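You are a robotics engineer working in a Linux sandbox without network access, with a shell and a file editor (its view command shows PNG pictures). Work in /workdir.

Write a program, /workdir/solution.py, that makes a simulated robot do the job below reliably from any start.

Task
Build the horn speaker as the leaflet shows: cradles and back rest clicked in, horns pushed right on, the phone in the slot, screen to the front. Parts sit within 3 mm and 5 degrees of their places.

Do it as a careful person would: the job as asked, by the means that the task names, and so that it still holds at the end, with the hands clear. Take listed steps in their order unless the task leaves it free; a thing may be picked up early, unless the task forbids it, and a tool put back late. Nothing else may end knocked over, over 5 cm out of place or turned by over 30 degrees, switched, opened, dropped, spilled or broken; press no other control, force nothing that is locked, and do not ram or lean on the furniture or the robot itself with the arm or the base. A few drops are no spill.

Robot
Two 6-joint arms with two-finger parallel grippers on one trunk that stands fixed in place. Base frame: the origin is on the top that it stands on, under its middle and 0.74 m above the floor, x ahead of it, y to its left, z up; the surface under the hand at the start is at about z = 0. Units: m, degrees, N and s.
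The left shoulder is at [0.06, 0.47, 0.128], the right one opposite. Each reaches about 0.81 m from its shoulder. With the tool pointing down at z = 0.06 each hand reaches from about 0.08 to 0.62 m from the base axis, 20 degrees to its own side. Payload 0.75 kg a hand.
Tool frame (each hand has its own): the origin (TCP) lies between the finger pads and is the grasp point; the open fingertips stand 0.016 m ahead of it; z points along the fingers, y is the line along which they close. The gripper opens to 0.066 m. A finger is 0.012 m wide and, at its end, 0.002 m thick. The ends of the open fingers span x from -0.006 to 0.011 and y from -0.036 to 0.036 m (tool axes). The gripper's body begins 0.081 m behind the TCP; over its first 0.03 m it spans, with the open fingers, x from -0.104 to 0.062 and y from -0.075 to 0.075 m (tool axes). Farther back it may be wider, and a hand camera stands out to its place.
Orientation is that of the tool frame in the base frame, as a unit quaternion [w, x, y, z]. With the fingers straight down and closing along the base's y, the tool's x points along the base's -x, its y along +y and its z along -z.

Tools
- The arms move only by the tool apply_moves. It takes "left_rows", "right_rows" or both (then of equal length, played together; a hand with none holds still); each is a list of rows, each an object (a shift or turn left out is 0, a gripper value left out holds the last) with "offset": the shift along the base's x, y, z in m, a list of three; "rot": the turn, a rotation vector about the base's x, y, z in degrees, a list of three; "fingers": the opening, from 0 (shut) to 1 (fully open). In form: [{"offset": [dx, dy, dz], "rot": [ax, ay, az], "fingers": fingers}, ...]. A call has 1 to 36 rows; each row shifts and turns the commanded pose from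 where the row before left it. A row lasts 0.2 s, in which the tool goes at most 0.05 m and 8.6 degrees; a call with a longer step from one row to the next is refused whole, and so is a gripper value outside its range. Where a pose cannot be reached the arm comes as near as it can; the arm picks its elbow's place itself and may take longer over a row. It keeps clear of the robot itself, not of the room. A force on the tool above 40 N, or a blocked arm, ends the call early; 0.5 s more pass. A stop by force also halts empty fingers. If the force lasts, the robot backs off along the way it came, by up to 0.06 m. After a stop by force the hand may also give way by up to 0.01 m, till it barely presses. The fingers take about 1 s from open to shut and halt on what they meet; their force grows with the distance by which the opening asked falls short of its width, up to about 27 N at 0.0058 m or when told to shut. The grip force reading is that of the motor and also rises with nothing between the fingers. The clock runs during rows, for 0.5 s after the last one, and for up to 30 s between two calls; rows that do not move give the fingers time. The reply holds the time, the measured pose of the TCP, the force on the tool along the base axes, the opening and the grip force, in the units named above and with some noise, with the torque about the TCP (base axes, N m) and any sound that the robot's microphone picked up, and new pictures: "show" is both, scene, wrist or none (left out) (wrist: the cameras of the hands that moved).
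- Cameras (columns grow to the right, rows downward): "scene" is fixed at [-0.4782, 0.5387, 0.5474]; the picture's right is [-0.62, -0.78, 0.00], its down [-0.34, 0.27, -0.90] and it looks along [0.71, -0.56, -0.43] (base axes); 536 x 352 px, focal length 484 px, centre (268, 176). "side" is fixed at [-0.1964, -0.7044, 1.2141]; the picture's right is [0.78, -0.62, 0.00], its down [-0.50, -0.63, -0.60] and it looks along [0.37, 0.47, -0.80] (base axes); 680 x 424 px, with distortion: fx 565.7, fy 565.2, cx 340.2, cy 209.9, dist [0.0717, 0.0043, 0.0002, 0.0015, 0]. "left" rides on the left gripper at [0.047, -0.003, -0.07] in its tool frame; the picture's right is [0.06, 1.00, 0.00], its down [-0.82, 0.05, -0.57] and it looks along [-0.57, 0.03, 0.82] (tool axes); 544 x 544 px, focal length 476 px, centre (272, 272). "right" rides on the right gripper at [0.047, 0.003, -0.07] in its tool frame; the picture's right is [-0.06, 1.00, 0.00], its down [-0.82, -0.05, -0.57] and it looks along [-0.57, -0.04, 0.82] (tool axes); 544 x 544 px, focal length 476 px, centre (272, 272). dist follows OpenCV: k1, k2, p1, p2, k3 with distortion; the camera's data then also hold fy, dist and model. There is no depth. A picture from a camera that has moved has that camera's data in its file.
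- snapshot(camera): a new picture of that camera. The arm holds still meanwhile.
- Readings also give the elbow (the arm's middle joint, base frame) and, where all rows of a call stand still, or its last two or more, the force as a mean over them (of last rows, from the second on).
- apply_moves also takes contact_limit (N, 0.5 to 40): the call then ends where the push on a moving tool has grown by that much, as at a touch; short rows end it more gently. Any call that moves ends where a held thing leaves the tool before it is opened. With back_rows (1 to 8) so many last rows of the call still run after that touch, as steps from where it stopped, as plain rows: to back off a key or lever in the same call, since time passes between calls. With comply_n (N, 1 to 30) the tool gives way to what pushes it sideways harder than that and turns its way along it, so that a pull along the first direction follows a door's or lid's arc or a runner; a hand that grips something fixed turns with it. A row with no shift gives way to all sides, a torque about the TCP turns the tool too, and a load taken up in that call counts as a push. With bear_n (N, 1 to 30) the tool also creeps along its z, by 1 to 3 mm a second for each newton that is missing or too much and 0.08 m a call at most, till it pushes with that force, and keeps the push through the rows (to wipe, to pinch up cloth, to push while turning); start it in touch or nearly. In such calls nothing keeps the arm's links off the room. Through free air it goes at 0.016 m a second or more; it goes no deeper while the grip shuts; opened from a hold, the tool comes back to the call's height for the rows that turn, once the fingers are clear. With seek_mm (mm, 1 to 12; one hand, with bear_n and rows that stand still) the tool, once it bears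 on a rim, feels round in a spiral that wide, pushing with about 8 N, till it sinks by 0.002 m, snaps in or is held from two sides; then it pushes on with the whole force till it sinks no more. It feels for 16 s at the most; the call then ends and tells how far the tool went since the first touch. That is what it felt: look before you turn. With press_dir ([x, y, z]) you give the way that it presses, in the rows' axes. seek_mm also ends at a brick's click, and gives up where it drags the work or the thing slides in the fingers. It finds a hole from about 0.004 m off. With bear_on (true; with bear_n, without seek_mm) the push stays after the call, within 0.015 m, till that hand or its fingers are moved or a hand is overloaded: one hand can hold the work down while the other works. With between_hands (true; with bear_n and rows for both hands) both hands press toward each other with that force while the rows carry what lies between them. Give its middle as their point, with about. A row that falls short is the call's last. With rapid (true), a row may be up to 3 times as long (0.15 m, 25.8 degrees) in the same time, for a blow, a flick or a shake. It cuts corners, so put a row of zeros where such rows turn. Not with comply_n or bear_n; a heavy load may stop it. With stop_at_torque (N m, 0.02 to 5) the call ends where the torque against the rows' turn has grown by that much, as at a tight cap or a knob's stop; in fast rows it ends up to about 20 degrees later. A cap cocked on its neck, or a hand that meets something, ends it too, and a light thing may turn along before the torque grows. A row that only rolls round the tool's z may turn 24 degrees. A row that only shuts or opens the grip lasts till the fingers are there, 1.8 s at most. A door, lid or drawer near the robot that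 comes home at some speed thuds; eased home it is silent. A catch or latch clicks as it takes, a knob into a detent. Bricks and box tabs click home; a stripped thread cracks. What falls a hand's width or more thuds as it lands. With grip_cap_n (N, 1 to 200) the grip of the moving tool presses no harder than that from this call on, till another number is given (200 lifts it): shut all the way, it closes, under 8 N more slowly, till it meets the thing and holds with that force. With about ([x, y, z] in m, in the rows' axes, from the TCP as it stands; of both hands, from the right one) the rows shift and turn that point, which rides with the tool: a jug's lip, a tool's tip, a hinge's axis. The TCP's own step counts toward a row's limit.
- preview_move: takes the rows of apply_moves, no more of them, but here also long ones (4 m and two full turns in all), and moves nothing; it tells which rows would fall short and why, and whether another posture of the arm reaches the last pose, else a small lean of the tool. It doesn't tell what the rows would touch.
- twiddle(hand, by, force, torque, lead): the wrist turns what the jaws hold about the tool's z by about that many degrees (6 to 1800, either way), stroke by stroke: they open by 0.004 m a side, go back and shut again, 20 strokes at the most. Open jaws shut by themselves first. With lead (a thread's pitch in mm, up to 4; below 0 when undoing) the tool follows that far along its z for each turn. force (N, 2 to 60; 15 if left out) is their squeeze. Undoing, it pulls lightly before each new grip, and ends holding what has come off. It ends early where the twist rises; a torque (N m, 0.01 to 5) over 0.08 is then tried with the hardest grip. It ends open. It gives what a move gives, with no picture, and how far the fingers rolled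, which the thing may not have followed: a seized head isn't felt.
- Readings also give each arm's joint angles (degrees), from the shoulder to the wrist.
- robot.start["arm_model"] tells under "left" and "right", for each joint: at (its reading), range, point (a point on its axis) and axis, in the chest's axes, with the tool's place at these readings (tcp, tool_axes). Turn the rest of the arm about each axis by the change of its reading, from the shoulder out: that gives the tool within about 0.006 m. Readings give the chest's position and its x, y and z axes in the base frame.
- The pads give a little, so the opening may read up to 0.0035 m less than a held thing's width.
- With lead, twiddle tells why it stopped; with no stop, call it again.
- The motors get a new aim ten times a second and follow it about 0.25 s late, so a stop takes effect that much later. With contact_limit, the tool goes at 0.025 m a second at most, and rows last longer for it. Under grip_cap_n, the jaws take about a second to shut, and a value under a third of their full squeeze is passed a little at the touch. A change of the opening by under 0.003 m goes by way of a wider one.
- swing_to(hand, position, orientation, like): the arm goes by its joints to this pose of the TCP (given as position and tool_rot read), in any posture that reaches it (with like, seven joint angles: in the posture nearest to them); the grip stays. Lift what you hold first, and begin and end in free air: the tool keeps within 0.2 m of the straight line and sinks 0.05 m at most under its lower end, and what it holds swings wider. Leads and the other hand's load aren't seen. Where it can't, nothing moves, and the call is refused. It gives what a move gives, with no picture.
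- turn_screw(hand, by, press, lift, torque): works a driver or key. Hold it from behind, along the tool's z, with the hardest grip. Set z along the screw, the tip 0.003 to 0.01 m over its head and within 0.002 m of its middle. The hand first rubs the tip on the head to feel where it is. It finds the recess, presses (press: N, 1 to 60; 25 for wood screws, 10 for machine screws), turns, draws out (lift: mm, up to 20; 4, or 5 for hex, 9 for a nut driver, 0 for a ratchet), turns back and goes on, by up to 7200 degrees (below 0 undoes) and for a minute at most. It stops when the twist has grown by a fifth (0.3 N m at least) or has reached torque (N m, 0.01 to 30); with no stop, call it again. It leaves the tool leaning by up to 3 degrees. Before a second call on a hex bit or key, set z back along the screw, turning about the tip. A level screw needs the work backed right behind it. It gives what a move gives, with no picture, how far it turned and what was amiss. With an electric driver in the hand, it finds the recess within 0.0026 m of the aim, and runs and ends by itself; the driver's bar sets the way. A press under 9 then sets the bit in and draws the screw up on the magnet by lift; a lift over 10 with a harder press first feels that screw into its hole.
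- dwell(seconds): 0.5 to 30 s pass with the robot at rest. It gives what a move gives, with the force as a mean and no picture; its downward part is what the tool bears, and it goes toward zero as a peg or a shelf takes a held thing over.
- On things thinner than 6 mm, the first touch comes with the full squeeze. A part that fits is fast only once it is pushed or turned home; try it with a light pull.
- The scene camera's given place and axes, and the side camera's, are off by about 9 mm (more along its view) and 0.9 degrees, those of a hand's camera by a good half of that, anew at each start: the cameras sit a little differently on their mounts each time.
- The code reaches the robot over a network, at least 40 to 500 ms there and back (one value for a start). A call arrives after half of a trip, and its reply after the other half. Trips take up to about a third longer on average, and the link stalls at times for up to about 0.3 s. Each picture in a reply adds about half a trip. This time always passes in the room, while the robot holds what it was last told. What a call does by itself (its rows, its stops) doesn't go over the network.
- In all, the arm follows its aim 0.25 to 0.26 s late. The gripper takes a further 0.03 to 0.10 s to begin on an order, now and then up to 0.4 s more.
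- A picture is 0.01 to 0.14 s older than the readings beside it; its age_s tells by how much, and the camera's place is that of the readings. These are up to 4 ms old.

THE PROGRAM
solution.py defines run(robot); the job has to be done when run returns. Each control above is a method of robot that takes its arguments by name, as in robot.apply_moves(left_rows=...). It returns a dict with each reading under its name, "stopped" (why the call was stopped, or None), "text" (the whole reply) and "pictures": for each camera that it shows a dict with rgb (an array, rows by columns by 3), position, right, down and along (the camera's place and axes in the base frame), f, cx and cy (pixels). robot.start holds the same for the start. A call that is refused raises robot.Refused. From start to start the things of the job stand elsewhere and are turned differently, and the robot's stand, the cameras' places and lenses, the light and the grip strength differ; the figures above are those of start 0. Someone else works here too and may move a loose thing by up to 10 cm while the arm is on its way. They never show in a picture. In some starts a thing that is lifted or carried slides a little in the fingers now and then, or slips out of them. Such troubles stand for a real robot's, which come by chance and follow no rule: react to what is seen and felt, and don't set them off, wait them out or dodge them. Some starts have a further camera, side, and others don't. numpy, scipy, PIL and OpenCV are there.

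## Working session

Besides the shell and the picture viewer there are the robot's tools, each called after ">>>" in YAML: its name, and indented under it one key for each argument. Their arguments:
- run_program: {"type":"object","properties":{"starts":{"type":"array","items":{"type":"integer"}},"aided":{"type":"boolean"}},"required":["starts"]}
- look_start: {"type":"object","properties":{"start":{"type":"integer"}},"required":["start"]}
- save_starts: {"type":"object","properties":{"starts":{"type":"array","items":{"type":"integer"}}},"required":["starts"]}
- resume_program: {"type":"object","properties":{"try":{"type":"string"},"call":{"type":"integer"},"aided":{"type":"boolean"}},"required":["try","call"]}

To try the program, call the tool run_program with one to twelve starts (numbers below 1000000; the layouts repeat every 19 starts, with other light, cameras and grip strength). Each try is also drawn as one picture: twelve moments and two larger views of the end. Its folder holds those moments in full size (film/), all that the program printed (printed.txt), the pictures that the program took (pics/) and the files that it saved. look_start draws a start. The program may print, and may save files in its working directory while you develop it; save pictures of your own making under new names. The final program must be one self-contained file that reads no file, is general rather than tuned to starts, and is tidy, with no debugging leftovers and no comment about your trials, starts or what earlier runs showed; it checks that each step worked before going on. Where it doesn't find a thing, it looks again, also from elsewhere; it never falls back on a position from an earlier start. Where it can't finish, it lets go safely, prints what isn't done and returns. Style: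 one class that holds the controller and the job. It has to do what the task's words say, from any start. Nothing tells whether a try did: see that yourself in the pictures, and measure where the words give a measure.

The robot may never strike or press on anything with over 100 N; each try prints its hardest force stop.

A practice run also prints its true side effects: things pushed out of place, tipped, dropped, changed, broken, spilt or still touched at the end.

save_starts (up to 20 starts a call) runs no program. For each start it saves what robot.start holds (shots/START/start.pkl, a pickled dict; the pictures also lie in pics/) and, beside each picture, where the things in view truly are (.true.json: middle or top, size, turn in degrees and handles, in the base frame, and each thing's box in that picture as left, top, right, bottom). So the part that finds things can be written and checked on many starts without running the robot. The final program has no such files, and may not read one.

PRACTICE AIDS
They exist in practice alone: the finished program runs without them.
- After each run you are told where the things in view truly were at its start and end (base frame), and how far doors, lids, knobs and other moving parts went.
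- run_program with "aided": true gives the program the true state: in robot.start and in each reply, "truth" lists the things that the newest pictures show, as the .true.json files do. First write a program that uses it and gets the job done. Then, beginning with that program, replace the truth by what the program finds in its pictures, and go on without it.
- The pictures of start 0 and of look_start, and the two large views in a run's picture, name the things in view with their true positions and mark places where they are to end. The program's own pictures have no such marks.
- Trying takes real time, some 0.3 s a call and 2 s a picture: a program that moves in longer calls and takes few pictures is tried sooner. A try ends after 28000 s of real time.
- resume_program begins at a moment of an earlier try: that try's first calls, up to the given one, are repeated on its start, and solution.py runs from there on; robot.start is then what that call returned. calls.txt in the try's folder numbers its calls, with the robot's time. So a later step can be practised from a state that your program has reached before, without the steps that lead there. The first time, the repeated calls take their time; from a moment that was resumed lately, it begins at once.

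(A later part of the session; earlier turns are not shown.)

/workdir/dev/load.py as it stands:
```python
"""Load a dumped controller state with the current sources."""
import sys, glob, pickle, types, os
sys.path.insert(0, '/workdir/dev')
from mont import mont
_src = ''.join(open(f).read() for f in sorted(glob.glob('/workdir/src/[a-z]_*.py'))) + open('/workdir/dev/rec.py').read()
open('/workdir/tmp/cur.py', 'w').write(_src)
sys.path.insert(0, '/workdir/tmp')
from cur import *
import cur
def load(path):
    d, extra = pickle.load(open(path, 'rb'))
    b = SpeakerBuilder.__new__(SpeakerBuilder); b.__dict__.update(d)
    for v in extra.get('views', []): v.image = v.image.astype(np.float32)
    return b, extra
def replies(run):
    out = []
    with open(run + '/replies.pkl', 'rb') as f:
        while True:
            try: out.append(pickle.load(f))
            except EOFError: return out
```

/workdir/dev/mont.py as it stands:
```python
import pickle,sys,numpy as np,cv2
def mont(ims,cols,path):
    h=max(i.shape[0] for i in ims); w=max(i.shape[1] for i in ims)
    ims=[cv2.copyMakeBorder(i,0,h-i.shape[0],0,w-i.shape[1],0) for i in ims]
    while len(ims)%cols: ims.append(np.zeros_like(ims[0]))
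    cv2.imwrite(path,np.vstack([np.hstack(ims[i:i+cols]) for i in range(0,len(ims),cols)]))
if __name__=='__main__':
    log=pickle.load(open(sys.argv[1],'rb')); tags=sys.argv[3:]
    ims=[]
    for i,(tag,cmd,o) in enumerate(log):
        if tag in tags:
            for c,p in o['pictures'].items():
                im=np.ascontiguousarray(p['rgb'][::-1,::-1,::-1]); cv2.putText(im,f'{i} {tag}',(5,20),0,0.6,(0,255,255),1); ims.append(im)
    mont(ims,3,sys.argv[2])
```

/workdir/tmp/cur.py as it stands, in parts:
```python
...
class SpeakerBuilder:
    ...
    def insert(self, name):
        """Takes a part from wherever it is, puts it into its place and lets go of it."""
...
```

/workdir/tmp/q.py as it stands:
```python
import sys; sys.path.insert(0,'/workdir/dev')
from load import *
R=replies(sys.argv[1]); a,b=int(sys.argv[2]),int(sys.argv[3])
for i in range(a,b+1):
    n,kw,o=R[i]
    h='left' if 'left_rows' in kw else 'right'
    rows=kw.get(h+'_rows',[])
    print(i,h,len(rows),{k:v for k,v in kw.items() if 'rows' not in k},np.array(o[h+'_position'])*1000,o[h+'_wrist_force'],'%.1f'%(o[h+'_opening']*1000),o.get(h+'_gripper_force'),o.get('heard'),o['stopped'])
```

>>> run_program:
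  starts: [1,13,7,11,14,16,17,18]

```text
start 1: the program ran to its end; ended at 1038 s after 397 calls; force stops 0; side effects: none; picture: runs/031_start1/film.png
truly, at the start (base frame, m): grey sound duct middle [0.176, 0.205, 0.035], turned 9.0 degrees; orange horn middle [0.171, 0.33, 0.053], turned -90.0 degrees; orange horn middle [0.171, -0.22, 0.053], turned -90.0 degrees; teal phone middle [0.303, -0.01, 0.071], turned -90.0 degrees; notched cradle middle [0.283, -0.135, 0.04], turned -90.0 degrees; notched cradle middle [0.283, -0.19, 0.04], turned -90.0 degrees; padded back rest middle [0.282, 0.089, 0.025], turned -128.0 degrees; speaker leaflet middle [0.447, -0.013, 0.133], turned -89.0 degrees; speaker parts board middle [0.215, 0.055, 0.022], turned -90.0 degrees; slotted speaker base middle [0.18, 0.055, 0.015], turned -90.0 degrees
truly, at the end (base frame, m): grey sound duct middle [0.18, 0.055, 0.069], turned -90.0 degrees; orange horn middle [0.18, 0.147, 0.068], turned -180.0 degrees; orange horn middle [0.18, -0.035, 0.068], turned 0.0 degrees; teal phone middle [0.179, 0.056, 0.112], turned -90.0 degrees; notched cradle middle [0.18, 0.099, 0.043], turned -90.0 degrees; notched cradle middle [0.18, 0.013, 0.043], turned -90.0 degrees; padded back rest middle [0.202, 0.056, 0.076], turned -90.0 degrees; slotted speaker base middle [0.18, 0.056, 0.015], turned -90.0 degrees; speaker parts board middle [0.215, 0.055, 0.022], turned -90.0 degrees; speaker leaflet middle [0.447, -0.013, 0.133], turned -89.0 degrees
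   cpu 160 t 746
   back rest right left cost 0.1 1.5 [ 0.  0. 65.] [-0.98  0.   -0.17] 64.0 [ 0.  0. 95.] [ 0.17  0.   -0.98] 64.0
   pick 0.91 99 [ 0.32 -0.43  0.05 -0.12  0.01  0.06]
   meet 0.60 219 [ 1.95  4.95 -5.46 -0.46  0.45  0.16]
   present 0.68 411 [-0.52 -0.11 -0.26  0.08 -0.05 -0.35] [0.82 0.91 0.99]
   above [-2.58  0.73  1.45]
   touch [-3.79 -0.15 -3.23] [ 0.23 -0.17  0.85]
   push [ 0.71  0.69 -4.01] [ 0.51 -1.33 -0.55] [-6.36 -0.12  0.36]
   upright [ 0.39  0.48 -0.17 -0.42 -0.43 -0.11] [-0.5  -0.64  3.56] 3
   result 0.76 [ 0.38  0.25 -0.58  0.44 -0.39 -0.1 ] t 853 clicks 3
checkpoint 09_phone call 338
   cpu 178 t 853
   phone left left cost 0.2 0.1 [ 0.  0. 98.] [ 0. -0. -1.] 28.0 [ 0.  0. 98.] [ 0. -0. -1.] 28.0
   pick 0.74 50 [-1.23  3.56  1.68  1.26  0.79  0.22]
Trying again: the left arm can't reach.
checkpoint 10_phone call 348
   cpu 181 t 880
   phone left left cost 0.0 0.1 [ 0.    1.46 97.94] [ 0.  0. -1.] 0 [ 0.    1.46 97.94] [ 0.  0. -1.] 28.0
   present 0.77 532 [-4.02  1.    1.93 -0.55 -1.27 -0.2 ] [0.95 0.86 0.95]
   above [-0.14 -0.61 45.82 -0.39 -0.21 -0.01]
   slide [-0.74 -0.21 39.46 -0.31  0.03  0.04] [-0.3 -0.8 -0.9] False 3
   slide [-0.62  0.02 33.02  0.02 -0.13 -0.16] [ 0.4 -0.3  0.8] False 3
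   slide [-0.5   0.71 20.12  0.1  -0.06 -0.05] [ 0.4 -0.5  0.8] False 3
   slide [-0.24  1.1   8.21  0.02 -0.15  0.06] [ 0.71 -1.8  -1.2 ] False 3
   slide [-0.23  0.26  0.53  0.02  0.01  0.12] [-0.7 -0.9  0.2] False 3
   glance [-0.14  0.93  0.16  0.22  0.05  0.01]
   result 0.88 [ 0.33  0.37  0.17  0.3  -0.38 -0.3 ] t 954 clicks 3
checkpoint 11_fast call 375
   cpu 198 t 954
   inspect 3 
      left cradle [-0.02  0.05  0.1  -0.05  0.03  0.06] 
      right cradle [ 0.06 -0.04  0.09  0.19 -0.01 -0.04] 
      duct [ 0.43 -0.5   0.11  0.03 -0.05  0.04] 
      left horn [ 0.19  0.25 -0.63 -0.87 -0.04  0.11] 
      right horn [ 0.58 -0.12 -0.63  0.71 -0.08  0.01] 
      back rest [ 0.07  0.03 -0.52  0.05 -0.04 -0.08] 
      phone [-0.3  -0.16  0.1   0.06  0.05 -0.26]
   inspect 3 
      left cradle [-0.03  0.04  0.12  0.02  0.02  0.08] 
      right cradle [ 0.03 -0.04  0.07  0.19 -0.01  0.01] 
      duct [ 0.42 -0.51  0.14  0.02 -0.03  0.04] 
      left horn [ 0.2   0.22 -0.62 -0.89 -0.04  0.11] 
      right horn [ 0.55 -0.13 -0.59  0.71 -0.07  0.02] 
      back rest [ 0.06 -0.   -0.5   0.05 -0.03 -0.06] 
      phone [-0.33 -0.17  0.14  0.05  0.05 -0.24]
checkpoint 12_end call 396
   cpu 205 t 1031
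The horn speaker is built.

start 13: the program ran to its end; ended at 1037 s after 398 calls; force stops 0; side effects: none; picture: runs/031_start13/film.png
truly, at the start (base frame, m): grey sound duct middle [0.283, 0.315, 0.035], turned -72.0 degrees; orange horn middle [0.171, 0.33, 0.053], turned -90.0 degrees; orange horn middle [0.171, -0.22, 0.053], turned -90.0 degrees; teal phone middle [0.303, -0.01, 0.071], turned -90.0 degrees; notched cradle middle [0.283, -0.135, 0.04], turned -90.0 degrees; notched cradle middle [0.283, -0.19, 0.04], turned -90.0 degrees; padded back rest middle [0.276, 0.017, 0.019], turned -4.0 degrees; speaker leaflet middle [0.459, -0.04, 0.133], turned -86.0 degrees; speaker parts board middle [0.215, 0.055, 0.022], turned -90.0 degrees; slotted speaker base middle [0.18, 0.055, 0.015], turned -90.0 degrees
truly, at the end (base frame, m): grey sound duct middle [0.18, 0.053, 0.069], turned -90.0 degrees; orange horn middle [0.18, 0.145, 0.068], turned 180.0 degrees; orange horn middle [0.18, -0.036, 0.068], turned 0.0 degrees; teal phone middle [0.303, -0.01, 0.071], turned -90.0 degrees; notched cradle middle [0.18, 0.097, 0.043], turned 90.0 degrees; notched cradle middle [0.18, 0.011, 0.043], turned -90.0 degrees; padded back rest middle [0.046, 0.232, 0.006], turned 0.0 degrees; slotted speaker base middle [0.18, 0.054, 0.015], turned -90.0 degrees; speaker parts board middle [0.215, 0.054, 0.022], turned -90.0 degrees; speaker leaflet middle [0.459, -0.04, 0.133], turned -86.0 degrees
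 09_back_rest call 299
   cpu 153 t 832
   back rest left left cost 3.3 3.4 [ 0.  0. 65.] [-0.5   0.   -0.87] 64.0 [ 0.  0. 65.] [-0.5   0.   -0.87] 58.0
   pick 0.83 186 [ 0.07  0.02 -0.05 -0.01 -0.02 -0.03]
Trying again: the fingers missed the back rest.
checkpoint 10_back_rest call 310
   cpu 158 t 855
   back rest left left cost 3.3 3.4 [ 0.  0. 65.] [-0.5   0.   -0.87] 64.0 [ 0.  0. 65.] [-0.5   0.   -0.87] 58.0
   pick 0.83 186 [-0.1  -0.02  0.15  0.08  0.04  0.04]
Trying again: the fingers missed the back rest.
checkpoint 11_back_rest call 321
   cpu 163 t 880
   back rest left left cost 3.3 3.4 [ 0.  0. 65.] [-0.5   0.   -0.87] 64.0 [ 0.  0. 65.] [-0.5   0.   -0.87] 58.0
   pick 0.84 125 [ 0.18  0.18  0.04  0.16 -0.05 -0.04]
Trying again: the fingers missed the back rest.
checkpoint 12_back_rest call 332
   cpu 166 t 901
   back rest left left cost 3.3 3.4 [ 0.  0. 65.] [-0.5   0.   -0.87] 64.0 [ 0.  0. 65.] [-0.5   0.   -0.87] 58.0
   pick 0.84 123 [ 0.11  0.05 -0.02  0.03 -0.03  0.  ]
Trying again: the fingers missed the back rest.
checkpoint 13_back_rest call 343
   cpu 170 t 921
   back rest left left cost 3.3 3.4 [ 0.  0. 65.] [-0.5   0.   -0.87] 64.0 [ 0.  0. 65.] [-0.5   0.   -0.87] 58.0
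   pick 0.82 121 [ 0.    0.01 -0.05 -0.01  0.01  0.  ]
Trying again: the fingers missed the back rest.
checkpoint 14_back_rest call 354
   cpu 174 t 942
   back rest left left cost 3.3 3.4 [ 0.  0. 65.] [-0.5   0.   -0.87] 64.0 [ 0.  0. 65.] [-0.5   0.   -0.87] 58.0
   pick 0.83 187 [-0.21 -0.22 -0.04 -0.18  0.02  0.02]
Trying again: the fingers missed the back rest.
checkpoint 15_back_rest call 365
   cpu 179 t 966
   back rest left left cost 3.3 3.4 [ 0.  0. 65.] [-0.5   0.   -0.87] 64.0 [ 0.  0. 65.] [-0.5   0.   -0.87] 58.0
   pick 0.83 186 [-0.05 -0.08 -0.01 -0.01  0.06  0.04]
Trying again: the fingers missed the back rest.
checkpoint 16_back_rest call 376
   cpu 184 t 987
   back rest left left cost 3.3 3.4 [ 0.  0. 65.] [-0.5   0.   -0.87] 64.0 [ 0.  0. 65.] [-0.5   0.   -0.87] 58.0
   pick 0.83 186 [ 0.08  0.08 -0.1  -0.05 -0.06 -0.07]
Trying again: the fingers missed the back rest.
checkpoint 17_back_rest call 387
   cpu 188 t 1010
   back rest left left cost 3.3 3.4 [ 0.  0. 65.] [-0.5   0.   -0.87] 64.0 [ 0.  0. 65.] [-0.5   0.   -0.87] 58.0
   pick 0.83 186 [-0.08 -0.08  0.    0.04  0.4  -0.03]
Giving up: the fingers missed the back rest.
checkpoint 18_end call 397
   cpu 193 t 1030
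Not done: the back rest isn't mounted; the phone isn't mounted.

start 7: the program ran to its end; ended at 994 s after 342 calls; force stops 0; side effects: none; picture: runs/031_start7/film.png
truly, at the start (base frame, m): grey sound duct middle [0.157, 0.219, 0.035], turned 23.0 degrees; orange horn middle [0.171, 0.33, 0.053], turned -90.0 degrees; orange horn middle [0.171, -0.22, 0.053], turned -90.0 degrees; teal phone middle [0.303, -0.01, 0.071], turned -90.0 degrees; notched cradle middle [0.283, -0.135, 0.04], turned -90.0 degrees; notched cradle middle [0.283, -0.19, 0.04], turned -90.0 degrees; padded back rest middle [0.293, 0.125, 0.073], turned -90.0 degrees; speaker leaflet middle [0.478, 0.129, 0.133], turned -83.0 degrees; speaker parts board middle [0.215, 0.055, 0.022], turned -90.0 degrees; slotted speaker base middle [0.18, 0.055, 0.015], turned -90.0 degrees
truly, at the end (base frame, m): grey sound duct middle [0.18, 0.055, 0.069], turned 91.0 degrees; orange horn middle [0.179, 0.147, 0.068], turned -180.0 degrees; orange horn middle [0.181, -0.036, 0.068], turned 1.0 degrees; teal phone middle [0.18, 0.055, 0.112], turned -89.0 degrees; notched cradle middle [0.18, 0.098, 0.043], turned 90.0 degrees; notched cradle middle [0.18, 0.012, 0.043], turned -89.0 degrees; padded back rest middle [0.202, 0.055, 0.076], turned -90.0 degrees; speaker leaflet middle [0.478, 0.129, 0.133], turned -83.0 degrees; slotted speaker base middle [0.18, 0.055, 0.015], turned -90.0 degrees; speaker parts board middle [0.215, 0.055, 0.022], turned -90.0 degrees
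ft duct 2 [-0.28 -2.14  0.35] [0.32 2.18 2.1 ] 1
   click left duct 3.5 [-0.15 -2.54  0.25] [-0.32  2.24  4.31] 1
   click left duct 5 [-0.2  -3.44 -0.05] [-0.58  2.    5.34] 1
   shut [-0.54 -4.12 -2.93] [-0.06  0.08  1.55] 2
   off 2
checkpoint 07_back_rest call 256
   cpu 123 t 725
   back rest left left cost 1.3 1.4 [ 0.  0. 95.] [ 0.  0. -1.] 64.0 [ 0.  0. 95.] [ 0.  0. -1.] 64.0
   pick 0.64 90 [-0.19  0.05  0.15  0.06 -0.15 -0.26]
   present 0.71 424 [-0.32 -0.34 -0.38  0.21 -0.26 -0.27] [0.87 0.83 0.95]
   above [-2.89 -0.52  3.41]
   touch [-2.68 -0.38 -1.91] [-0.64 -0.14  0.73]
   push [ 0.09  0.01 -4.88] [-0.58 -0.57  0.66] [-6.68  0.31 -0.35]
   upright [ 0.32  0.32 -0.25 -0.39  0.14  0.01] [-1.45 -0.13  2.55] 3
   result 0.73 [ 0.01  0.35 -0.8   0.14  0.38 -0.21] t 812 clicks 3
checkpoint 08_phone call 288
   cpu 138 t 812
   phone left left cost 0.1 0.1 [ 0.  0. 98.] [ 0. -0. -1.] 28.0 [ 0.  0. 98.] [ 0. -0. -1.] 28.0
   pick 0.76 53 [ 1.07 -3.31 -2.11 -1.26 -0.4  -0.09]
   present 0.82 554 [ 3.62  0.55 -2.51 -0.33  1.4  -0.2 ] [0.92 0.78 0.88]
   above [ 0.06  1.08 43.4   0.15 -0.04  0.22]
   slide [ 0.08  1.51 36.93  0.31 -0.03  0.17] [ 0.79 -1.    0.6 ] False 3
   slide [-0.09  1.73 24.09  0.15 -0.04 -0.16] [-0.21 -1.2   0.3 ] False 3
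   slide [ 0.3  -0.23 13.93 -0.17 -0.06  0.14] [-0.2 -0.5 -0.6] False 3
   slide [-0.17  0.66  2.54 -0.09  0.01  0.12] [-0.19  1.   -0.7 ] False 3
   slide [ 0.12  0.23  0.42 -0.17 -0.08  0.13] [-0.7 -0.2  1.3] True 3
   glance [ 1.77  2.22  0.45  0.59 -0.8   0.05]
   result 0.82 [ 0.71  0.3   0.06  0.27 -0.39  0.65] t 904 clicks 3
checkpoint 09_fast call 320
   cpu 152 t 904
   inspect 3 
      left cradle [-0.06  0.1   0.26 -0.01  0.01 -0.13] 
      right cradle [0.01 0.05 0.18 0.23 0.01 0.25] 
      duct [ 0.25 -0.45  0.2   0.01 -0.16  0.51] 
      left horn [-0.56  0.65 -0.85 -1.65 -0.03 -0.03] 
      right horn [ 0.73 -0.78 -1.07  2.27 -0.16  0.24] 
      back rest [ 0.03  0.15 -0.42  0.12 -0.18 -0.13] 
      phone [ 0.24  0.01  0.17  0.01 -0.06  0.73]
   inspect 3 
      left cradle [-0.06  0.09  0.3  -0.1   0.02 -0.06] 
      right cradle [0.03 0.04 0.2  0.26 0.02 0.27] 
      duct [ 0.25 -0.43  0.23  0.05 -0.09  0.52] 
      left horn [-0.54  0.56 -0.9  -1.63  0.19 -0.04] 
      right horn [ 0.74 -0.74 -1.12  2.25 -0.07  0.22] 
      back rest [ 0.03  0.14 -0.42  0.09 -0.17 -0.07] 
      phone [ 0.31  0.04  0.17  0.01 -0.03  0.76]
checkpoint 10_end call 341
   cpu 158 t 986
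The horn speaker is built.

start 11: the program ran to its end; ended at 1267 s after 442 calls; force stops 0; side effects: none; picture: runs/031_start11/film.png
truly, at the start (base frame, m): grey sound duct middle [0.367, 0.221, 0.031], turned -11.0 degrees; orange horn middle [0.171, 0.23, 0.053], turned -90.0 degrees; orange horn middle [0.171, -0.32, 0.053], turned -90.0 degrees; teal phone middle [0.303, -0.11, 0.071], turned -90.0 degrees; notched cradle middle [0.283, -0.235, 0.04], turned -90.0 degrees; notched cradle middle [0.283, -0.29, 0.04], turned -90.0 degrees; padded back rest middle [0.293, 0.025, 0.073], turned -90.0 degrees; speaker leaflet middle [0.477, -0.053, 0.133], turned -93.0 degrees; speaker parts board middle [0.215, -0.045, 0.022], turned -90.0 degrees; slotted speaker base middle [0.18, -0.045, 0.015], turned -90.0 degrees
truly, at the end (base frame, m): grey sound duct middle [0.181, -0.047, 0.069], turned -90.0 degrees; orange horn middle [0.181, 0.045, 0.067], turned -180.0 degrees; orange horn middle [0.181, -0.138, 0.068], turned 0.0 degrees; teal phone middle [0.182, -0.048, 0.112], turned -90.0 degrees; notched cradle middle [0.181, -0.003, 0.043], turned -90.0 degrees; notched cradle middle [0.181, -0.089, 0.043], turned -90.0 degrees; padded back rest middle [0.203, -0.046, 0.076], turned -90.0 degrees; slotted speaker base middle [0.181, -0.046, 0.015], turned -90.0 degrees; speaker parts board middle [0.215, -0.046, 0.022], turned -90.0 degrees; speaker leaflet middle [0.477, -0.053, 0.133], turned -93.0 degrees
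ck left duct 3.5 [-0.1   1.13 -0.29] [-0.69  2.63  4.18] 3
   shut [-0.94  0.87 -3.84] [-0.37  0.56  2.78] 3
   off 3
   inspect 2 
      left cradle [-0.03  0.1   0.17 -0.04 -0.    0.18] 
      right cradle [-0.01  0.04  0.15 -0.06 -0.08 -0.06] 
      duct [-0.22 -0.82  0.16  0.04 -0.1   0.02] 
      left horn [-0.12  1.07 -1.18 -2.4  -0.03  0.37] 
      right horn [-0.22 -0.8  -1.16  2.34 -0.02 -0.22] 
      back rest [-0.61 -0.03 -0.49  0.04 -0.96  0.07] 
      phone [ 0.68 -1.59  0.15  0.03 -0.03  0.08]
checkpoint 11_fast call 378
   cpu 177 t 1039
   inspect 2 
      left cradle [-0.03  0.07  0.19 -0.04 -0.02  0.18] 
      right cradle [ 0.01  0.03  0.15 -0.15 -0.1  -0.06] 
      duct [-0.26 -0.84  0.14  0.   -0.07  0.04] 
      left horn [-0.23  1.03 -1.22 -2.44  0.02  0.38] 
      right horn [-0.21 -0.82 -1.12  2.29 -0.04 -0.2 ] 
      back rest [-0.64  0.   -0.49  0.05 -1.    0.04] 
      phone [ 0.63 -1.62  0.12  0.02 -0.01  0.06]
   click left duct 2 [ 1.81 -0.84  0.19] [-1.23  0.16  3.47] 2
   click left duct 3.5 [ 1.92 -0.83  0.18] [-1.38  0.26  4.28] 2
   click left duct 5 [ 1.93 -0.8   0.03] [-1.52  0.4   5.42] 2
   shut [ 1.62 -0.64 -3.87] [-0.98 -0.65  3.96] 2
   off 1
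   click left back rest 2 [-0.98 -0.38  0.41] [-0.08  0.02  3.8 ] 2
   click left back rest 3.5 [-1.01 -0.37  0.42] [-0.16 -0.25  4.54] 2
   click left back rest 5 [-0.86 -0.84  0.54] [-0.34  0.23  5.23] 2
   shut [-0.   -0.06 -3.22] [-0.32 -0.19  3.73] 2
   off 2
   click right duct 2 [-0.1   0.44 -0.13] [-1.71 -0.09  4.08] 3
   shut [ 0.    0.35 -0.23] [-0.25  0.1   0.99] 3
   off 3
checkpoint 12_fast call 421
   cpu 197 t 1182
   inspect 3 
      left cradle [-0.04  0.07  0.17 -0.05 -0.05  0.13] 
      right cradle [ 0.01  0.02  0.16 -0.05 -0.13 -0.08] 
      duct [ 0.02 -0.8   0.11  0.   -0.08 -0.01] 
      left horn [ 0.13  1.05 -1.36 -2.62  0.03  0.18] 
      right horn [-0.09 -1.   -1.17  2.32 -0.05 -0.25] 
      back rest [ 0.01  0.02 -0.46  0.02 -0.21  0.04] 
      phone [ 0.92 -1.56  0.07  0.01 -0.03  0.03]
   inspect 3 
      left cradle [-0.05  0.03  0.18 -0.05 -0.03  0.11] 
      right cradle [ 0.    0.03  0.18 -0.05 -0.12 -0.09] 
      duct [ 0.06 -0.81  0.15  0.   -0.07 -0.03] 
      left horn [ 0.2   1.04 -1.33 -2.63  0.01  0.17] 
      right horn [-0.07 -1.01 -1.14  2.33 -0.03 -0.26] 
      back rest [ 0.04  0.01 -0.41  0.04 -0.2   0.05] 
      phone [ 0.97 -1.58  0.12  0.02  0.    0.02]
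checkpoint 13_end call 441
   cpu 206 t 1259
The horn speaker is built.

start 14: the program ran to its end; ended at 1496 s after 604 calls; force stops 0; side effects: none; picture: runs/031_start14/film.png
truly, at the start (base frame, m): grey sound duct middle [0.351, 0.354, 0.031], turned 140.0 degrees; orange horn middle [0.171, 0.33, 0.053], turned -90.0 degrees; orange horn middle [0.171, -0.22, 0.053], turned -90.0 degrees; teal phone middle [0.303, -0.01, 0.071], turned -90.0 degrees; notched cradle middle [0.283, -0.135, 0.04], turned -90.0 degrees; notched cradle middle [0.283, -0.19, 0.04], turned -90.0 degrees; padded back rest middle [0.293, 0.125, 0.073], turned -90.0 degrees; speaker parts board middle [0.215, 0.055, 0.022], turned -90.0 degrees; slotted speaker base middle [0.18, 0.055, 0.015], turned -90.0 degrees; speaker leaflet middle [0.475, -0.016, 0.133], turned -87.0 degrees
truly, at the end (base frame, m): grey sound duct middle [0.181, 0.053, 0.069], turned 90.0 degrees; orange horn middle [0.181, 0.145, 0.068], turned 180.0 degrees; orange horn middle [0.181, -0.039, 0.068], turned 0.0 degrees; teal phone middle [0.182, 0.052, 0.112], turned -90.0 degrees; notched cradle middle [0.181, 0.096, 0.043], turned 90.0 degrees; notched cradle middle [0.181, 0.01, 0.043], turned -90.0 degrees; padded back rest middle [0.203, 0.053, 0.076], turned -90.0 degrees; slotted speaker base middle [0.181, 0.053, 0.015], turned -90.0 degrees; speaker parts board middle [0.216, 0.053, 0.022], turned -90.0 degrees
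duct [ 0.89  0.03  0.17 -0.   -0.07  0.1 ] 
      left horn [ 1.04 -0.56 -0.27  0.15 -0.    0.06] 
      right horn [ 1.45  0.75 -0.4  -0.05 -0.15 -0.17] 
      back rest [-0.04 -0.13 -0.72  0.15 -0.17  0.09] 
      phone [ 1.88 -0.87  0.1   0.04 -0.08  0.  ]
   click left duct 2 [-0.61  0.49 -0.04] [-0.21  1.33  3.52] 3
   shut [-0.82  0.67 -1.35] [0.34 0.46 1.39] 3
   off 3
   inspect 2 
      left cradle [ 0.02 -0.02  0.29  0.13 -0.02  0.  ] 
      right cradle [ 0.03 -0.03  0.14  0.21  0.04 -0.07] 
      duct [-0.26  0.07  0.19  0.04 -0.12  0.02] 
      left horn [ 0.06  0.83 -1.06 -2.24  0.06  0.1 ] 
      right horn [ 0.24 -0.99 -1.21  2.33 -0.25 -0.23] 
      back rest [-0.62 -0.06 -0.62  0.12 -0.98  0.02] 
      phone [ 0.77 -0.92  0.16  0.08  0.03 -0.04]
checkpoint 15_fast call 553
   cpu 231 t 1335
   inspect 2 
      left cradle [-0.    0.    0.29  0.12 -0.02  0.  ] 
      right cradle [-0.02  0.01  0.13  0.18  0.03 -0.04] 
      duct [-0.35  0.1   0.18  0.04 -0.1   0.02] 
      left horn [-0.04  0.85 -1.09 -2.26  0.07  0.1 ] 
      right horn [ 0.1  -0.91 -1.22  2.38 -0.16 -0.23] 
      back rest [-0.67 -0.02 -0.59  0.1  -1.01  0.01] 
      phone [ 0.67 -0.88  0.14  0.05 -0.   -0.01]
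   click left duct 2 [ 0.58 -0.16  0.28] [-1.36 -0.16  3.86] 2
   click left duct 3.5 [ 0.68 -0.16  0.28] [-1.71 -0.61  4.48] 2
   click left duct 5 [ 0.68 -0.17  0.2 ] [-1.79  0.08  5.68] 2
   shut [ 1.06  0.18 -3.5 ] [-0.72  0.14  2.16] 2
   off 2
   click left back rest 2 [ 0.81 -1.91  0.63] [ 0.1  -0.04  3.27] 3
   shut [ 0.12 -0.7  -1.37] [ 0.31 -0.57  1.57] 3
   off 3
checkpoint 16_fast call 584
   cpu 240 t 1427
   inspect 3 
      left cradle [ 0.01  0.01  0.3   0.02 -0.03 -0.01] 
      right cradle [-0.   -0.04  0.15  0.29  0.04 -0.03] 
      duct [-0.2   0.08  0.17  0.03 -0.11  0.02] 
      left horn [ 0.11  1.08 -1.13 -2.3   0.08  0.06] 
      right horn [ 0.17 -1.14 -1.19  2.37 -0.08 -0.19] 
      back rest [ 0.02 -0.02 -0.52  0.07 -0.22  0.02] 
      phone [ 0.79 -0.88  0.13  0.03 -0.01 -0.01]
   inspect 3 
      left cradle [-0.04  0.03  0.28  0.13 -0.06  0.02] 
      right cradle [-0.01 -0.    0.16  0.29  0.04 -0.  ] 
      duct [-0.21  0.09  0.17  0.01 -0.12  0.01] 
      left horn [ 0.12  1.08 -1.15 -2.32  0.04  0.08] 
      right horn [ 0.18 -1.11 -1.19  2.37 -0.14 -0.2 ] 
      back rest [ 0.02 -0.01 -0.5   0.09 -0.2   0.07] 
      phone [ 0.79 -0.89  0.12  0.01 -0.05 -0.02]
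checkpoint 17_end call 603
   cpu 246 t 1489
The horn speaker is built.

start 16: the program ran to its end; ended at 1194 s after 441 calls; force stops 0; side effects: none; picture: runs/031_start16/film.png
truly, at the start (base frame, m): grey sound duct middle [0.321, 0.359, 0.035], turned -43.0 degrees; orange horn middle [0.171, 0.33, 0.053], turned -90.0 degrees; orange horn middle [0.171, -0.22, 0.053], turned -90.0 degrees; teal phone middle [0.303, -0.01, 0.071], turned -90.0 degrees; notched cradle middle [0.283, -0.135, 0.04], turned -90.0 degrees; notched cradle middle [0.283, -0.19, 0.04], turned -90.0 degrees; padded back rest middle [0.312, 0.117, 0.034], turned 93.0 degrees; speaker leaflet middle [0.481, 0.042, 0.133], turned -96.0 degrees; speaker parts board middle [0.215, 0.055, 0.022], turned -90.0 degrees; slotted speaker base middle [0.18, 0.055, 0.015], turned -90.0 degrees
truly, at the end (base frame, m): grey sound duct middle [0.181, 0.055, 0.069], turned -90.0 degrees; orange horn middle [0.181, 0.146, 0.068], turned 180.0 degrees; orange horn middle [0.181, -0.037, 0.068], turned 0.0 degrees; teal phone middle [0.18, 0.056, 0.112], turned -90.0 degrees; notched cradle middle [0.18, 0.097, 0.043], turned -90.0 degrees; notched cradle middle [0.18, 0.011, 0.043], turned -90.0 degrees; padded back rest middle [0.202, 0.054, 0.076], turned -90.0 degrees; slotted speaker base middle [0.18, 0.054, 0.015], turned -90.0 degrees; speaker parts board middle [0.215, 0.055, 0.022], turned -90.0 degrees; speaker leaflet middle [0.481, 0.042, 0.133], turned -96.0 degrees
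   duct [ 0.54  0.87  0.17  0.02 -0.09  0.07] 
      left horn [ 0.71  0.78 -0.98 -2.05 -0.07  0.16] 
      right horn [ 0.76 -0.69 -1.17  2.24 -0.04  0.07] 
      back rest [ 0.07  0.05 -0.41 -0.01 -0.22 -0.41] 
      phone [ 0.06  1.59  0.15  0.05 -0.05  0.01]
   click left duct 2 [-1.03 -0.09  0.32] [-0.5  -0.05  3.65] 3
   shut [-0.93  0.5  -0.5 ] [0.03 0.39 1.2 ] 3
   off 3
   inspect 2 
      left cradle [-0.05  0.06  0.26  0.02  0.03  0.04] 
      right cradle [-0.01 -0.02  0.19  0.08 -0.07  0.16] 
      duct [ 0.28  0.75  0.2   0.04 -0.1  -0.1 ] 
      left horn [ 0.74  0.86 -0.95 -2.09 -0.09  0.12] 
      right horn [ 0.37 -0.96 -1.21  2.38 -0.09  0.02] 
      back rest [-1.38  0.05 -0.57  0.01 -1.76 -0.36] 
      phone [-0.74  1.44  0.17  0.03 -0.02 -0.08]
checkpoint 11_fast call 390
   cpu 200 t 1022
   inspect 2 
      left cradle [-0.03  0.06  0.29 -0.01  0.01  0.03] 
      right cradle [-0.01 -0.04  0.2   0.11 -0.07  0.16] 
      duct [ 0.25  0.74  0.21  0.03 -0.11 -0.13] 
      left horn [ 0.76  0.85 -0.95 -2.13 -0.13  0.13] 
      right horn [ 0.28 -0.96 -1.19  2.38 -0.07  0.03] 
      back rest [-1.4   0.04 -0.63  0.04 -1.8  -0.35] 
      phone [-0.79  1.48  0.18  0.05 -0.04 -0.05]
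   click left duct 2 [ 0.29 -0.29  0.18] [-0.43  0.17  3.59] 2
   click left duct 3.5 [ 0.28 -0.3   0.19] [-0.64  0.24  4.42] 2
   click left duct 5 [ 0.28 -0.41  0.09] [-0.82  0.74  5.61] 2
   shut [-0.26 -0.96 -2.33] [-0.32  0.26  2.26] 2
   off 2
   click left back rest 2 [ 0.22 -1.51  0.94] [0.13 0.3  3.09] 3
   shut [ 0.04 -0.7  -1.56] [-0.09  0.06  1.45] 3
   off 3
checkpoint 12_fast call 421
   cpu 214 t 1120
   inspect 3 
      left cradle [ 0.02  0.04  0.28  0.   -0.02  0.07] 
      right cradle [ 0.01 -0.03  0.2   0.23 -0.06  0.19] 
      duct [ 0.39  0.69  0.18  0.02 -0.1  -0.09] 
      left horn [ 0.81  1.05 -1.   -2.11 -0.08  0.13] 
      right horn [ 0.45 -1.19 -1.2   2.37 -0.05  0.07] 
      back rest [ 0.01  0.04 -0.52  0.07 -0.18 -0.33] 
      phone [-0.59  1.44  0.16  0.02  0.01 -0.05]
   inspect 3 
      left cradle [-0.02  0.05  0.29  0.01 -0.    0.09] 
      right cradle [ 0.02  0.    0.21  0.18 -0.07  0.22] 
      duct [ 0.41  0.71  0.19  0.02 -0.07 -0.05] 
      left horn [ 0.77  1.03 -1.01 -2.16 -0.09  0.18] 
      right horn [ 0.55 -1.16 -1.19  2.38 -0.03  0.11] 
      back rest [ 0.06  0.07 -0.46  0.07 -0.2  -0.28] 
      phone [-0.57  1.46  0.15  0.04  0.05  0.03]
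checkpoint 13_end call 440
   cpu 220 t 1187
The horn speaker is built.

start 17: the program ran to its end; ended at 970 s after 320 calls; force stops 0; side effects: none; picture: runs/031_start17/film.png
truly, at the start (base frame, m): grey sound duct middle [0.341, 0.266, 0.033], turned -88.0 degrees; orange horn middle [0.171, 0.23, 0.053], turned -90.0 degrees; orange horn middle [0.171, -0.32, 0.053], turned -90.0 degrees; teal phone middle [0.303, -0.11, 0.071], turned -90.0 degrees; notched cradle middle [0.283, -0.235, 0.04], turned -90.0 degrees; notched cradle middle [0.283, -0.29, 0.04], turned -90.0 degrees; padded back rest middle [0.293, 0.025, 0.073], turned -90.0 degrees; speaker leaflet middle [0.464, -0.112, 0.133], turned -89.0 degrees; speaker parts board middle [0.215, -0.045, 0.022], turned -90.0 degrees; slotted speaker base middle [0.18, -0.045, 0.015], turned -90.0 degrees
truly, at the end (base frame, m): grey sound duct middle [0.181, -0.046, 0.069], turned -90.0 degrees; orange horn middle [0.181, 0.046, 0.068], turned 180.0 degrees; orange horn middle [0.18, -0.137, 0.068], turned 0.0 degrees; teal phone middle [0.18, -0.046, 0.112], turned -90.0 degrees; notched cradle middle [0.18, -0.002, 0.043], turned -90.0 degrees; notched cradle middle [0.18, -0.088, 0.043], turned -90.0 degrees; padded back rest middle [0.202, -0.045, 0.076], turned -90.0 degrees; speaker leaflet middle [0.464, -0.112, 0.133], turned -89.0 degrees; slotted speaker base middle [0.18, -0.045, 0.015], turned -90.0 degrees; speaker parts board middle [0.215, -0.045, 0.022], turned -90.0 degrees
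0.29]
   click left duct 2 [0.67 0.96 0.05] [0.17 2.6  3.44] 2
   shut [ 0.14  1.54 -3.67] [0.3  2.4  1.61] 2
   off 2
checkpoint 07_back_rest call 228
   cpu 125 t 663
   back rest left left cost 1.3 1.4 [ 0.  0. 95.] [ 0.  0. -1.] 64.0 [ 0.  0. 95.] [ 0.  0. -1.] 64.0
   pick 0.60 74 [-0.17  0.05  0.05 -0.06 -0.05 -0.25]
   present 0.74 433 [-0.27  1.72 -0.9  -1.08 -0.06 -0.2 ] [0.84 0.86 0.98]
   above [-4.67  0.88  3.47]
   touch [-8.69 -1.72  0.96] [ 0.27 -0.69  0.67]
   touch [-6.69  0.08 -3.83] [-0.46  1.08  2.88]
   push [-2.84 -0.27 -4.02] [-1.02  1.61  2.22] [-7.    0.35  0.41]
   push [ 0.71  0.21 -4.5 ] [-0.82  0.13 -0.43] [-6.42  0.44  0.3 ]
   upright [ 0.36  0.31 -0.48 -0.48  0.   -0.02] [-1.91  2.74  3.47] 3
   result 0.73 [-0.21  0.09 -0.6   0.13  0.31 -0.23] t 772 clicks 3
checkpoint 08_phone call 263
   cpu 140 t 772
   phone right right cost 0.2 0.1 [ 0.  0. 98.] [ 0.  0. -1.] 28.0 [ 0.  0. 98.] [ 0.  0. -1.] 28.0
   pick 0.85 82 [-0.57 -2.49 -0.92 -1.51  0.31 -0.16]
   present 0.67 478 [-2.04 -0.48 -1.28  0.2  -1.42  0.23] [0.95 0.9  0.95]
   above [-0.15 -0.92 41.3  -0.    0.07  0.04]
   slide [ 0.39 -0.73 33.9  -0.08 -0.01  0.02] [0.9 0.4 0.3] False 3
   slide [-0.51 -0.79 24.57  0.07 -0.34 -0.17] [1.29 4.4  0.1 ] False 3
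   slide [-1.02 -1.64 12.42 -0.16  0.23 -0.21] [ 0.6  0.1 -0.5] False 3
   slide [ 0.93 -0.46  2.57  0.16 -0.1   0.08] [ 0.6  0.  -0.1] False 3
   slide [ 0.47 -1.    0.27  0.08 -0.02  0.08] [1.1 1.8 5.1] False 3
   glance [ 1.04 -1.64  0.08 -0.34 -0.31  0.27]
   result 0.83 [ 0.48 -0.89  0.05 -0.3  -0.33  0.19] t 883 clicks 3
checkpoint 09_fast call 299
   cpu 155 t 883
   inspect 3 
      left cradle [-0.03  0.06  0.08 -0.04 -0.06 -0.02] 
      right cradle [-0.01  0.04  0.06 -0.1  -0.06 -0.14] 
      duct [ 0.3  -0.25  0.12  0.01 -0.09 -0.17] 
      left horn [ 0.61  0.92 -1.18 -2.37 -0.06 -0.05] 
      right horn [-0.44 -0.8  -1.23  2.45 -0.08 -0.31] 
      back rest [ 0.04  0.07 -0.43  0.05 -0.19 -0.24] 
      phone [ 0.03 -0.44  0.09  0.03  0.02  0.15]
   inspect 3 
      left cradle [-0.02  0.07  0.11  0.   -0.05 -0.04] 
      right cradle [-0.    0.04  0.07 -0.02 -0.06 -0.16] 
      duct [ 0.32 -0.25  0.11  0.03 -0.06 -0.17] 
      left horn [ 0.59  0.93 -1.16 -2.35  0.01 -0.04] 
      right horn [-0.4  -0.81 -1.27  2.44 -0.07 -0.32] 
      back rest [ 0.06  0.09 -0.44  0.02 -0.15 -0.25] 
      phone [ 0.06 -0.42  0.08  0.05  0.05  0.16]
checkpoint 10_end call 319
   cpu 161 t 962
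The horn speaker is built.

start 18: the program ran to its end; ended at 1068 s after 407 calls; force stops 0; side effects: none; picture: runs/031_start18/film.png
truly, at the start (base frame, m): grey sound duct middle [0.242, 0.208, 0.035], turned -16.0 degrees; orange horn middle [0.171, 0.33, 0.053], turned -90.0 degrees; orange horn middle [0.171, -0.22, 0.053], turned -90.0 degrees; teal phone middle [0.303, -0.01, 0.071], turned -90.0 degrees; notched cradle middle [0.283, -0.135, 0.04], turned -90.0 degrees; notched cradle middle [0.283, -0.19, 0.04], turned -90.0 degrees; padded back rest middle [0.284, 0.077, 0.02], turned 57.0 degrees; speaker leaflet middle [0.462, -0.004, 0.133], turned -93.0 degrees; speaker parts board middle [0.215, 0.055, 0.022], turned -90.0 degrees; slotted speaker base middle [0.18, 0.055, 0.015], turned -90.0 degrees
truly, at the end (base frame, m): grey sound duct middle [0.18, 0.054, 0.069], turned -90.0 degrees; orange horn middle [0.179, 0.146, 0.068], turned -180.0 degrees; orange horn middle [0.18, -0.038, 0.068], turned 0.0 degrees; teal phone middle [0.179, 0.055, 0.112], turned -90.0 degrees; notched cradle middle [0.18, 0.097, 0.043], turned 90.0 degrees; notched cradle middle [0.18, 0.011, 0.043], turned -90.0 degrees; padded back rest middle [0.202, 0.054, 0.076], turned -90.0 degrees; slotted speaker base middle [0.18, 0.054, 0.015], turned -90.0 degrees; speaker parts board middle [0.215, 0.055, 0.022], turned -90.0 degrees
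0.08 0.04 0.36] 
      duct [-0.01 -0.06  0.15 -0.05 -0.03  0.22] 
      left horn [-0.44  0.87 -1.16 -2.24 -0.03  0.03] 
      right horn [ 0.19 -0.39 -0.74  1.4  -0.06  0.28] 
      back rest [ 0.12  0.1  -0.47  0.11 -0.11  0.09] 
      phone [ 1.01  0.66  0.18 -0.    0.02  0.35]
   click left duct 2 [ 0.31 -0.57  0.13] [-0.43  0.91  3.02] 3
   shut [ 0.11 -0.47 -1.2 ] [-0.06  0.12  1.69] 3
   off 3
   inspect 1 
      left cradle [ 0.06  0.22  0.21 -0.39 -0.    0.07] 
      right cradle [0.04 0.05 0.22 0.1  0.04 0.38] 
      duct [ 0.06  0.11  0.19 -0.08 -0.    0.21] 
      left horn [-0.4   1.33 -1.16 -2.27  0.01  0.06] 
      right horn [ 0.27 -0.86 -1.05  2.37  0.09  0.26] 
      back rest [-1.41  0.08 -0.61  0.11 -1.77  0.06] 
      phone [-0.73  0.5   0.19 -0.06  0.06  0.19]
checkpoint 11_fast call 356
   cpu 187 t 902
   inspect 1 
      left cradle [ 0.05  0.26  0.2  -0.31  0.    0.08] 
      right cradle [0.04 0.08 0.21 0.1  0.06 0.42] 
      duct [ 0.04  0.13  0.18 -0.05 -0.01  0.21] 
      left horn [-0.44  1.33 -1.14 -2.27  0.02  0.06] 
      right horn [ 0.25 -0.85 -1.1   2.39  0.07  0.25] 
      back rest [-1.44  0.09 -0.67  0.12 -1.79  0.06] 
      phone [-0.8   0.5   0.18 -0.04  0.08  0.19]
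   click left duct 2 [ 0.16 -0.84 -0.09] [-0.42  0.85  3.27] 2
   click left duct 3.5 [ 0.25 -0.84 -0.09] [-0.5   1.06  3.9 ] 2
   click left duct 5 [ 0.23 -0.95 -0.18] [-1.05  1.94  5.53] 2
   shut [ 0.01 -0.85 -3.53] [-0.44  0.07  1.97] 2
   off 2
   click left back rest 2 [ 1.11 -0.59  0.59] [-0.14  0.7   3.31] 3
   shut [-0.45  0.49 -3.14] [-0.74  0.73  1.38] 3
   off 3
checkpoint 12_fast call 387
   cpu 198 t 998
   inspect 3 
      left cradle [ 0.02  0.07  0.2  -0.09 -0.01  0.06] 
      right cradle [0.02 0.06 0.17 0.1  0.04 0.41] 
      duct [ 0.1  -0.18  0.14 -0.05 -0.06  0.27] 
      left horn [-0.48  1.17 -1.18 -2.27 -0.04  0.11] 
      right horn [ 0.38 -1.24 -1.17  2.43  0.03  0.3 ] 
      back rest [ 0.07  0.08 -0.57  0.1  -0.1   0.11] 
      phone [-0.76  0.18  0.13 -0.03  0.02  0.24]
   inspect 3 
      left cradle [ 0.01  0.09  0.21 -0.07 -0.01  0.07] 
      right cradle [0.03 0.07 0.16 0.07 0.03 0.42] 
      duct [ 0.09 -0.16  0.16 -0.02 -0.05  0.26] 
      left horn [-0.48  1.16 -1.15 -2.27 -0.03  0.12] 
      right horn [ 0.36 -1.22 -1.18  2.44  0.04  0.3 ] 
      back rest [ 0.08  0.08 -0.52  0.1  -0.1   0.15] 
      phone [-0.78  0.19  0.15 -0.03  0.02  0.24]
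checkpoint 13_end call 406
   cpu 204 t 1061
The horn speaker is built.
```

```bash
cd /workdir && cp -r src tmp/src_bak5
grep -n -B1 -A8 "aside" runs/031_start13/printed.txt | cut -c1-160 | head -24; python3 tmp/q.py runs/031_start13 302 311 | cut -c1-130
cat > tmp/pops.py <<'E'
import sys; sys.path.insert(0,'/workdir/dev')
from load import *
for run in sys.argv[1:]:
    R=replies(run); cks=sorted((pickle.load(open(f,'rb'))[1]['n'],os.path.basename(f)[6:-4]) for f in glob.glob(run+'/ck_*.pkl'))
    out=[];last=None
    for i,(n,kw,o) in enumerate(R):
        h=o.get('heard')
        if h:
            ck=[c for k,c in cks if k<i][-1]
            if ck!=last: out.append('| '+ck); last=ck
            out.append(f"{i}{'L' if 'left_rows' in kw else 'R'}{len(kw.get('left_rows',kw.get('right_rows')))}{'b' if 'bear_n' in kw else ''}:"+h.replace('snap','+').replace('pop','-').replace(', ',''))
    print(run[5:],' '.join(out))
E
python3 tmp/pops.py runs/031_start{11,16,18,14}
```

```text
8-   found back rest [ 96.21 -38.25  19.32] [ 0.93 -0.28  0.24] 0.89 2.47 1594
9:checkpoint 01_aside call 26
10-   cpu 57 t 74
11-   pick 0.93 123 [-0.13 -0.24  0.05  0.06 -0.15  0.09]
12-   set down [-130.  233.   31.] [-0. -1.  0.] 2.0
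13-   hunt back rest [-133.86  176.72    6.41] [0.97 0.   0.26] 0.76 4.39 820
14-checkpoint 02_left_cradle call 51
15-   cpu 71 t 173
16-   left cradle right right cost 1.3 1.9 [ 0.  0. 17.] [-0.17  0.   -0.98] 26.0 [ 0.  0. 17.] [-0.17  0.   -0.98] 26.0
17-   pick 0.82 106 [ 0.02  0.23  0.03 -0.07 -0.1  -0.2 ]
302 left 3 {} [ 57.  175.2  99.8] [0.3, 0.0, 1.6] 63.7 0.1 None None
303 left 7 {} [ 57.1 175.3  99.6] [-0.7, 0.1, 0.2] 63.7 0.1 None None
304 left 7 {} [ 57.1 175.4  99.5] [0.2, -0.1, 0.4] 63.7 0.1 None None
305 left 11 {'contact_limit': 10} [ 57.  175.3  99.2] [0.8, -0.4, 1.1] 63.7 0.0 None None
306 left 11 {} [ 57.  175.4  99.1] [0.1, -0.2, 1.5] 63.7 0.0 None None
307 left 11 {} [ 57.  175.5  98.9] [0.1, -0.5, 0.7] 63.7 0.1 None None
308 left 3 {} [ 56.8 175.   98.1] [-0.5, -0.4, 0.4] 0.0 21.8 None None
309 left 3 {} [ 56.5 175.2  97.1] [-0.3, -1.3, 0.1] 64.6 0.0 None None
310 left 8 {} [ 55.3 134.2 139. ] [0.5, 3.7, -0.8] 64.6 0.0 None None
311 left 10 {} [ 59.1 172.5  99.2] [0.1, 0.2, -0.2] 64.6 0.0 None None
031_start11 | left_cradle 50R14b:+ | right_cradle 83R14b:+ 88R1:- 89R3:+ | duct 117R1:- 119L14b:+- 120L8:-+ 124L2:- | fast 254R3:+ 258L3:- 278L8b:+ 279L8b:+ | back_rest 305L21b:+ | phone 341R3:-- 342L1:+ | fast 365L8b:+- 366L8b:+ 370L29:- 399L4:- 406L8b:+ 418R8b:+
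031_start16 | left_cradle 51R15b:+ | right_cradle 86R15b:+ | duct 119L4:- 121L8:+ 122R1:- | left_horn 151L6:- 157L6:+ 158R1:- 159L1:+ 160L3:- 163L3:+ | right_horn 199R4:- | fast 246R5:+ 247L1:+- 250L3:- 270L8b:+ 271L8b:+ | back_rest 315R21b:+ | phone 353L3:-- | fast 378L8b:++ 382L31:- 418L8b:+
031_start18 | left_cradle 51R14b:+ | right_cradle 82R14b:+ | duct 111L4:- | left_horn 142L1:- 143L5:+ 146L6:- 149L6:+ | fast 222R6:+ | back_rest 280R20b:+ | phone 319L2:-- | fast 343L8b:++ 347L36:-- 373L8b:+ 384L8b:+
031_start14 | left_cradle 51R14b:+ 54R2:- 56R2:+ 58R3:- 59R3:+ | right_cradle 88R14b:+ | duct 121R1:- 123L13b:- 124L16:+ 125L2:- 128L2:++ | left_horn 156R1:-- | right_horn 201R9:+ 213L1:- | fast 260L5:+ 263L2:- 271R1:+ 272L5:- 299L8b:++ | back_rest 327L22b:+ | phone 346L9:- 364R3:+ 365R10:- | fast 426L8b:+ 430L29:- 466L8b:+ 502L1:-- 509L1:+ 510R1:- 540L4:+ 541L8b:+ 545L29:- 581L8b:+
```

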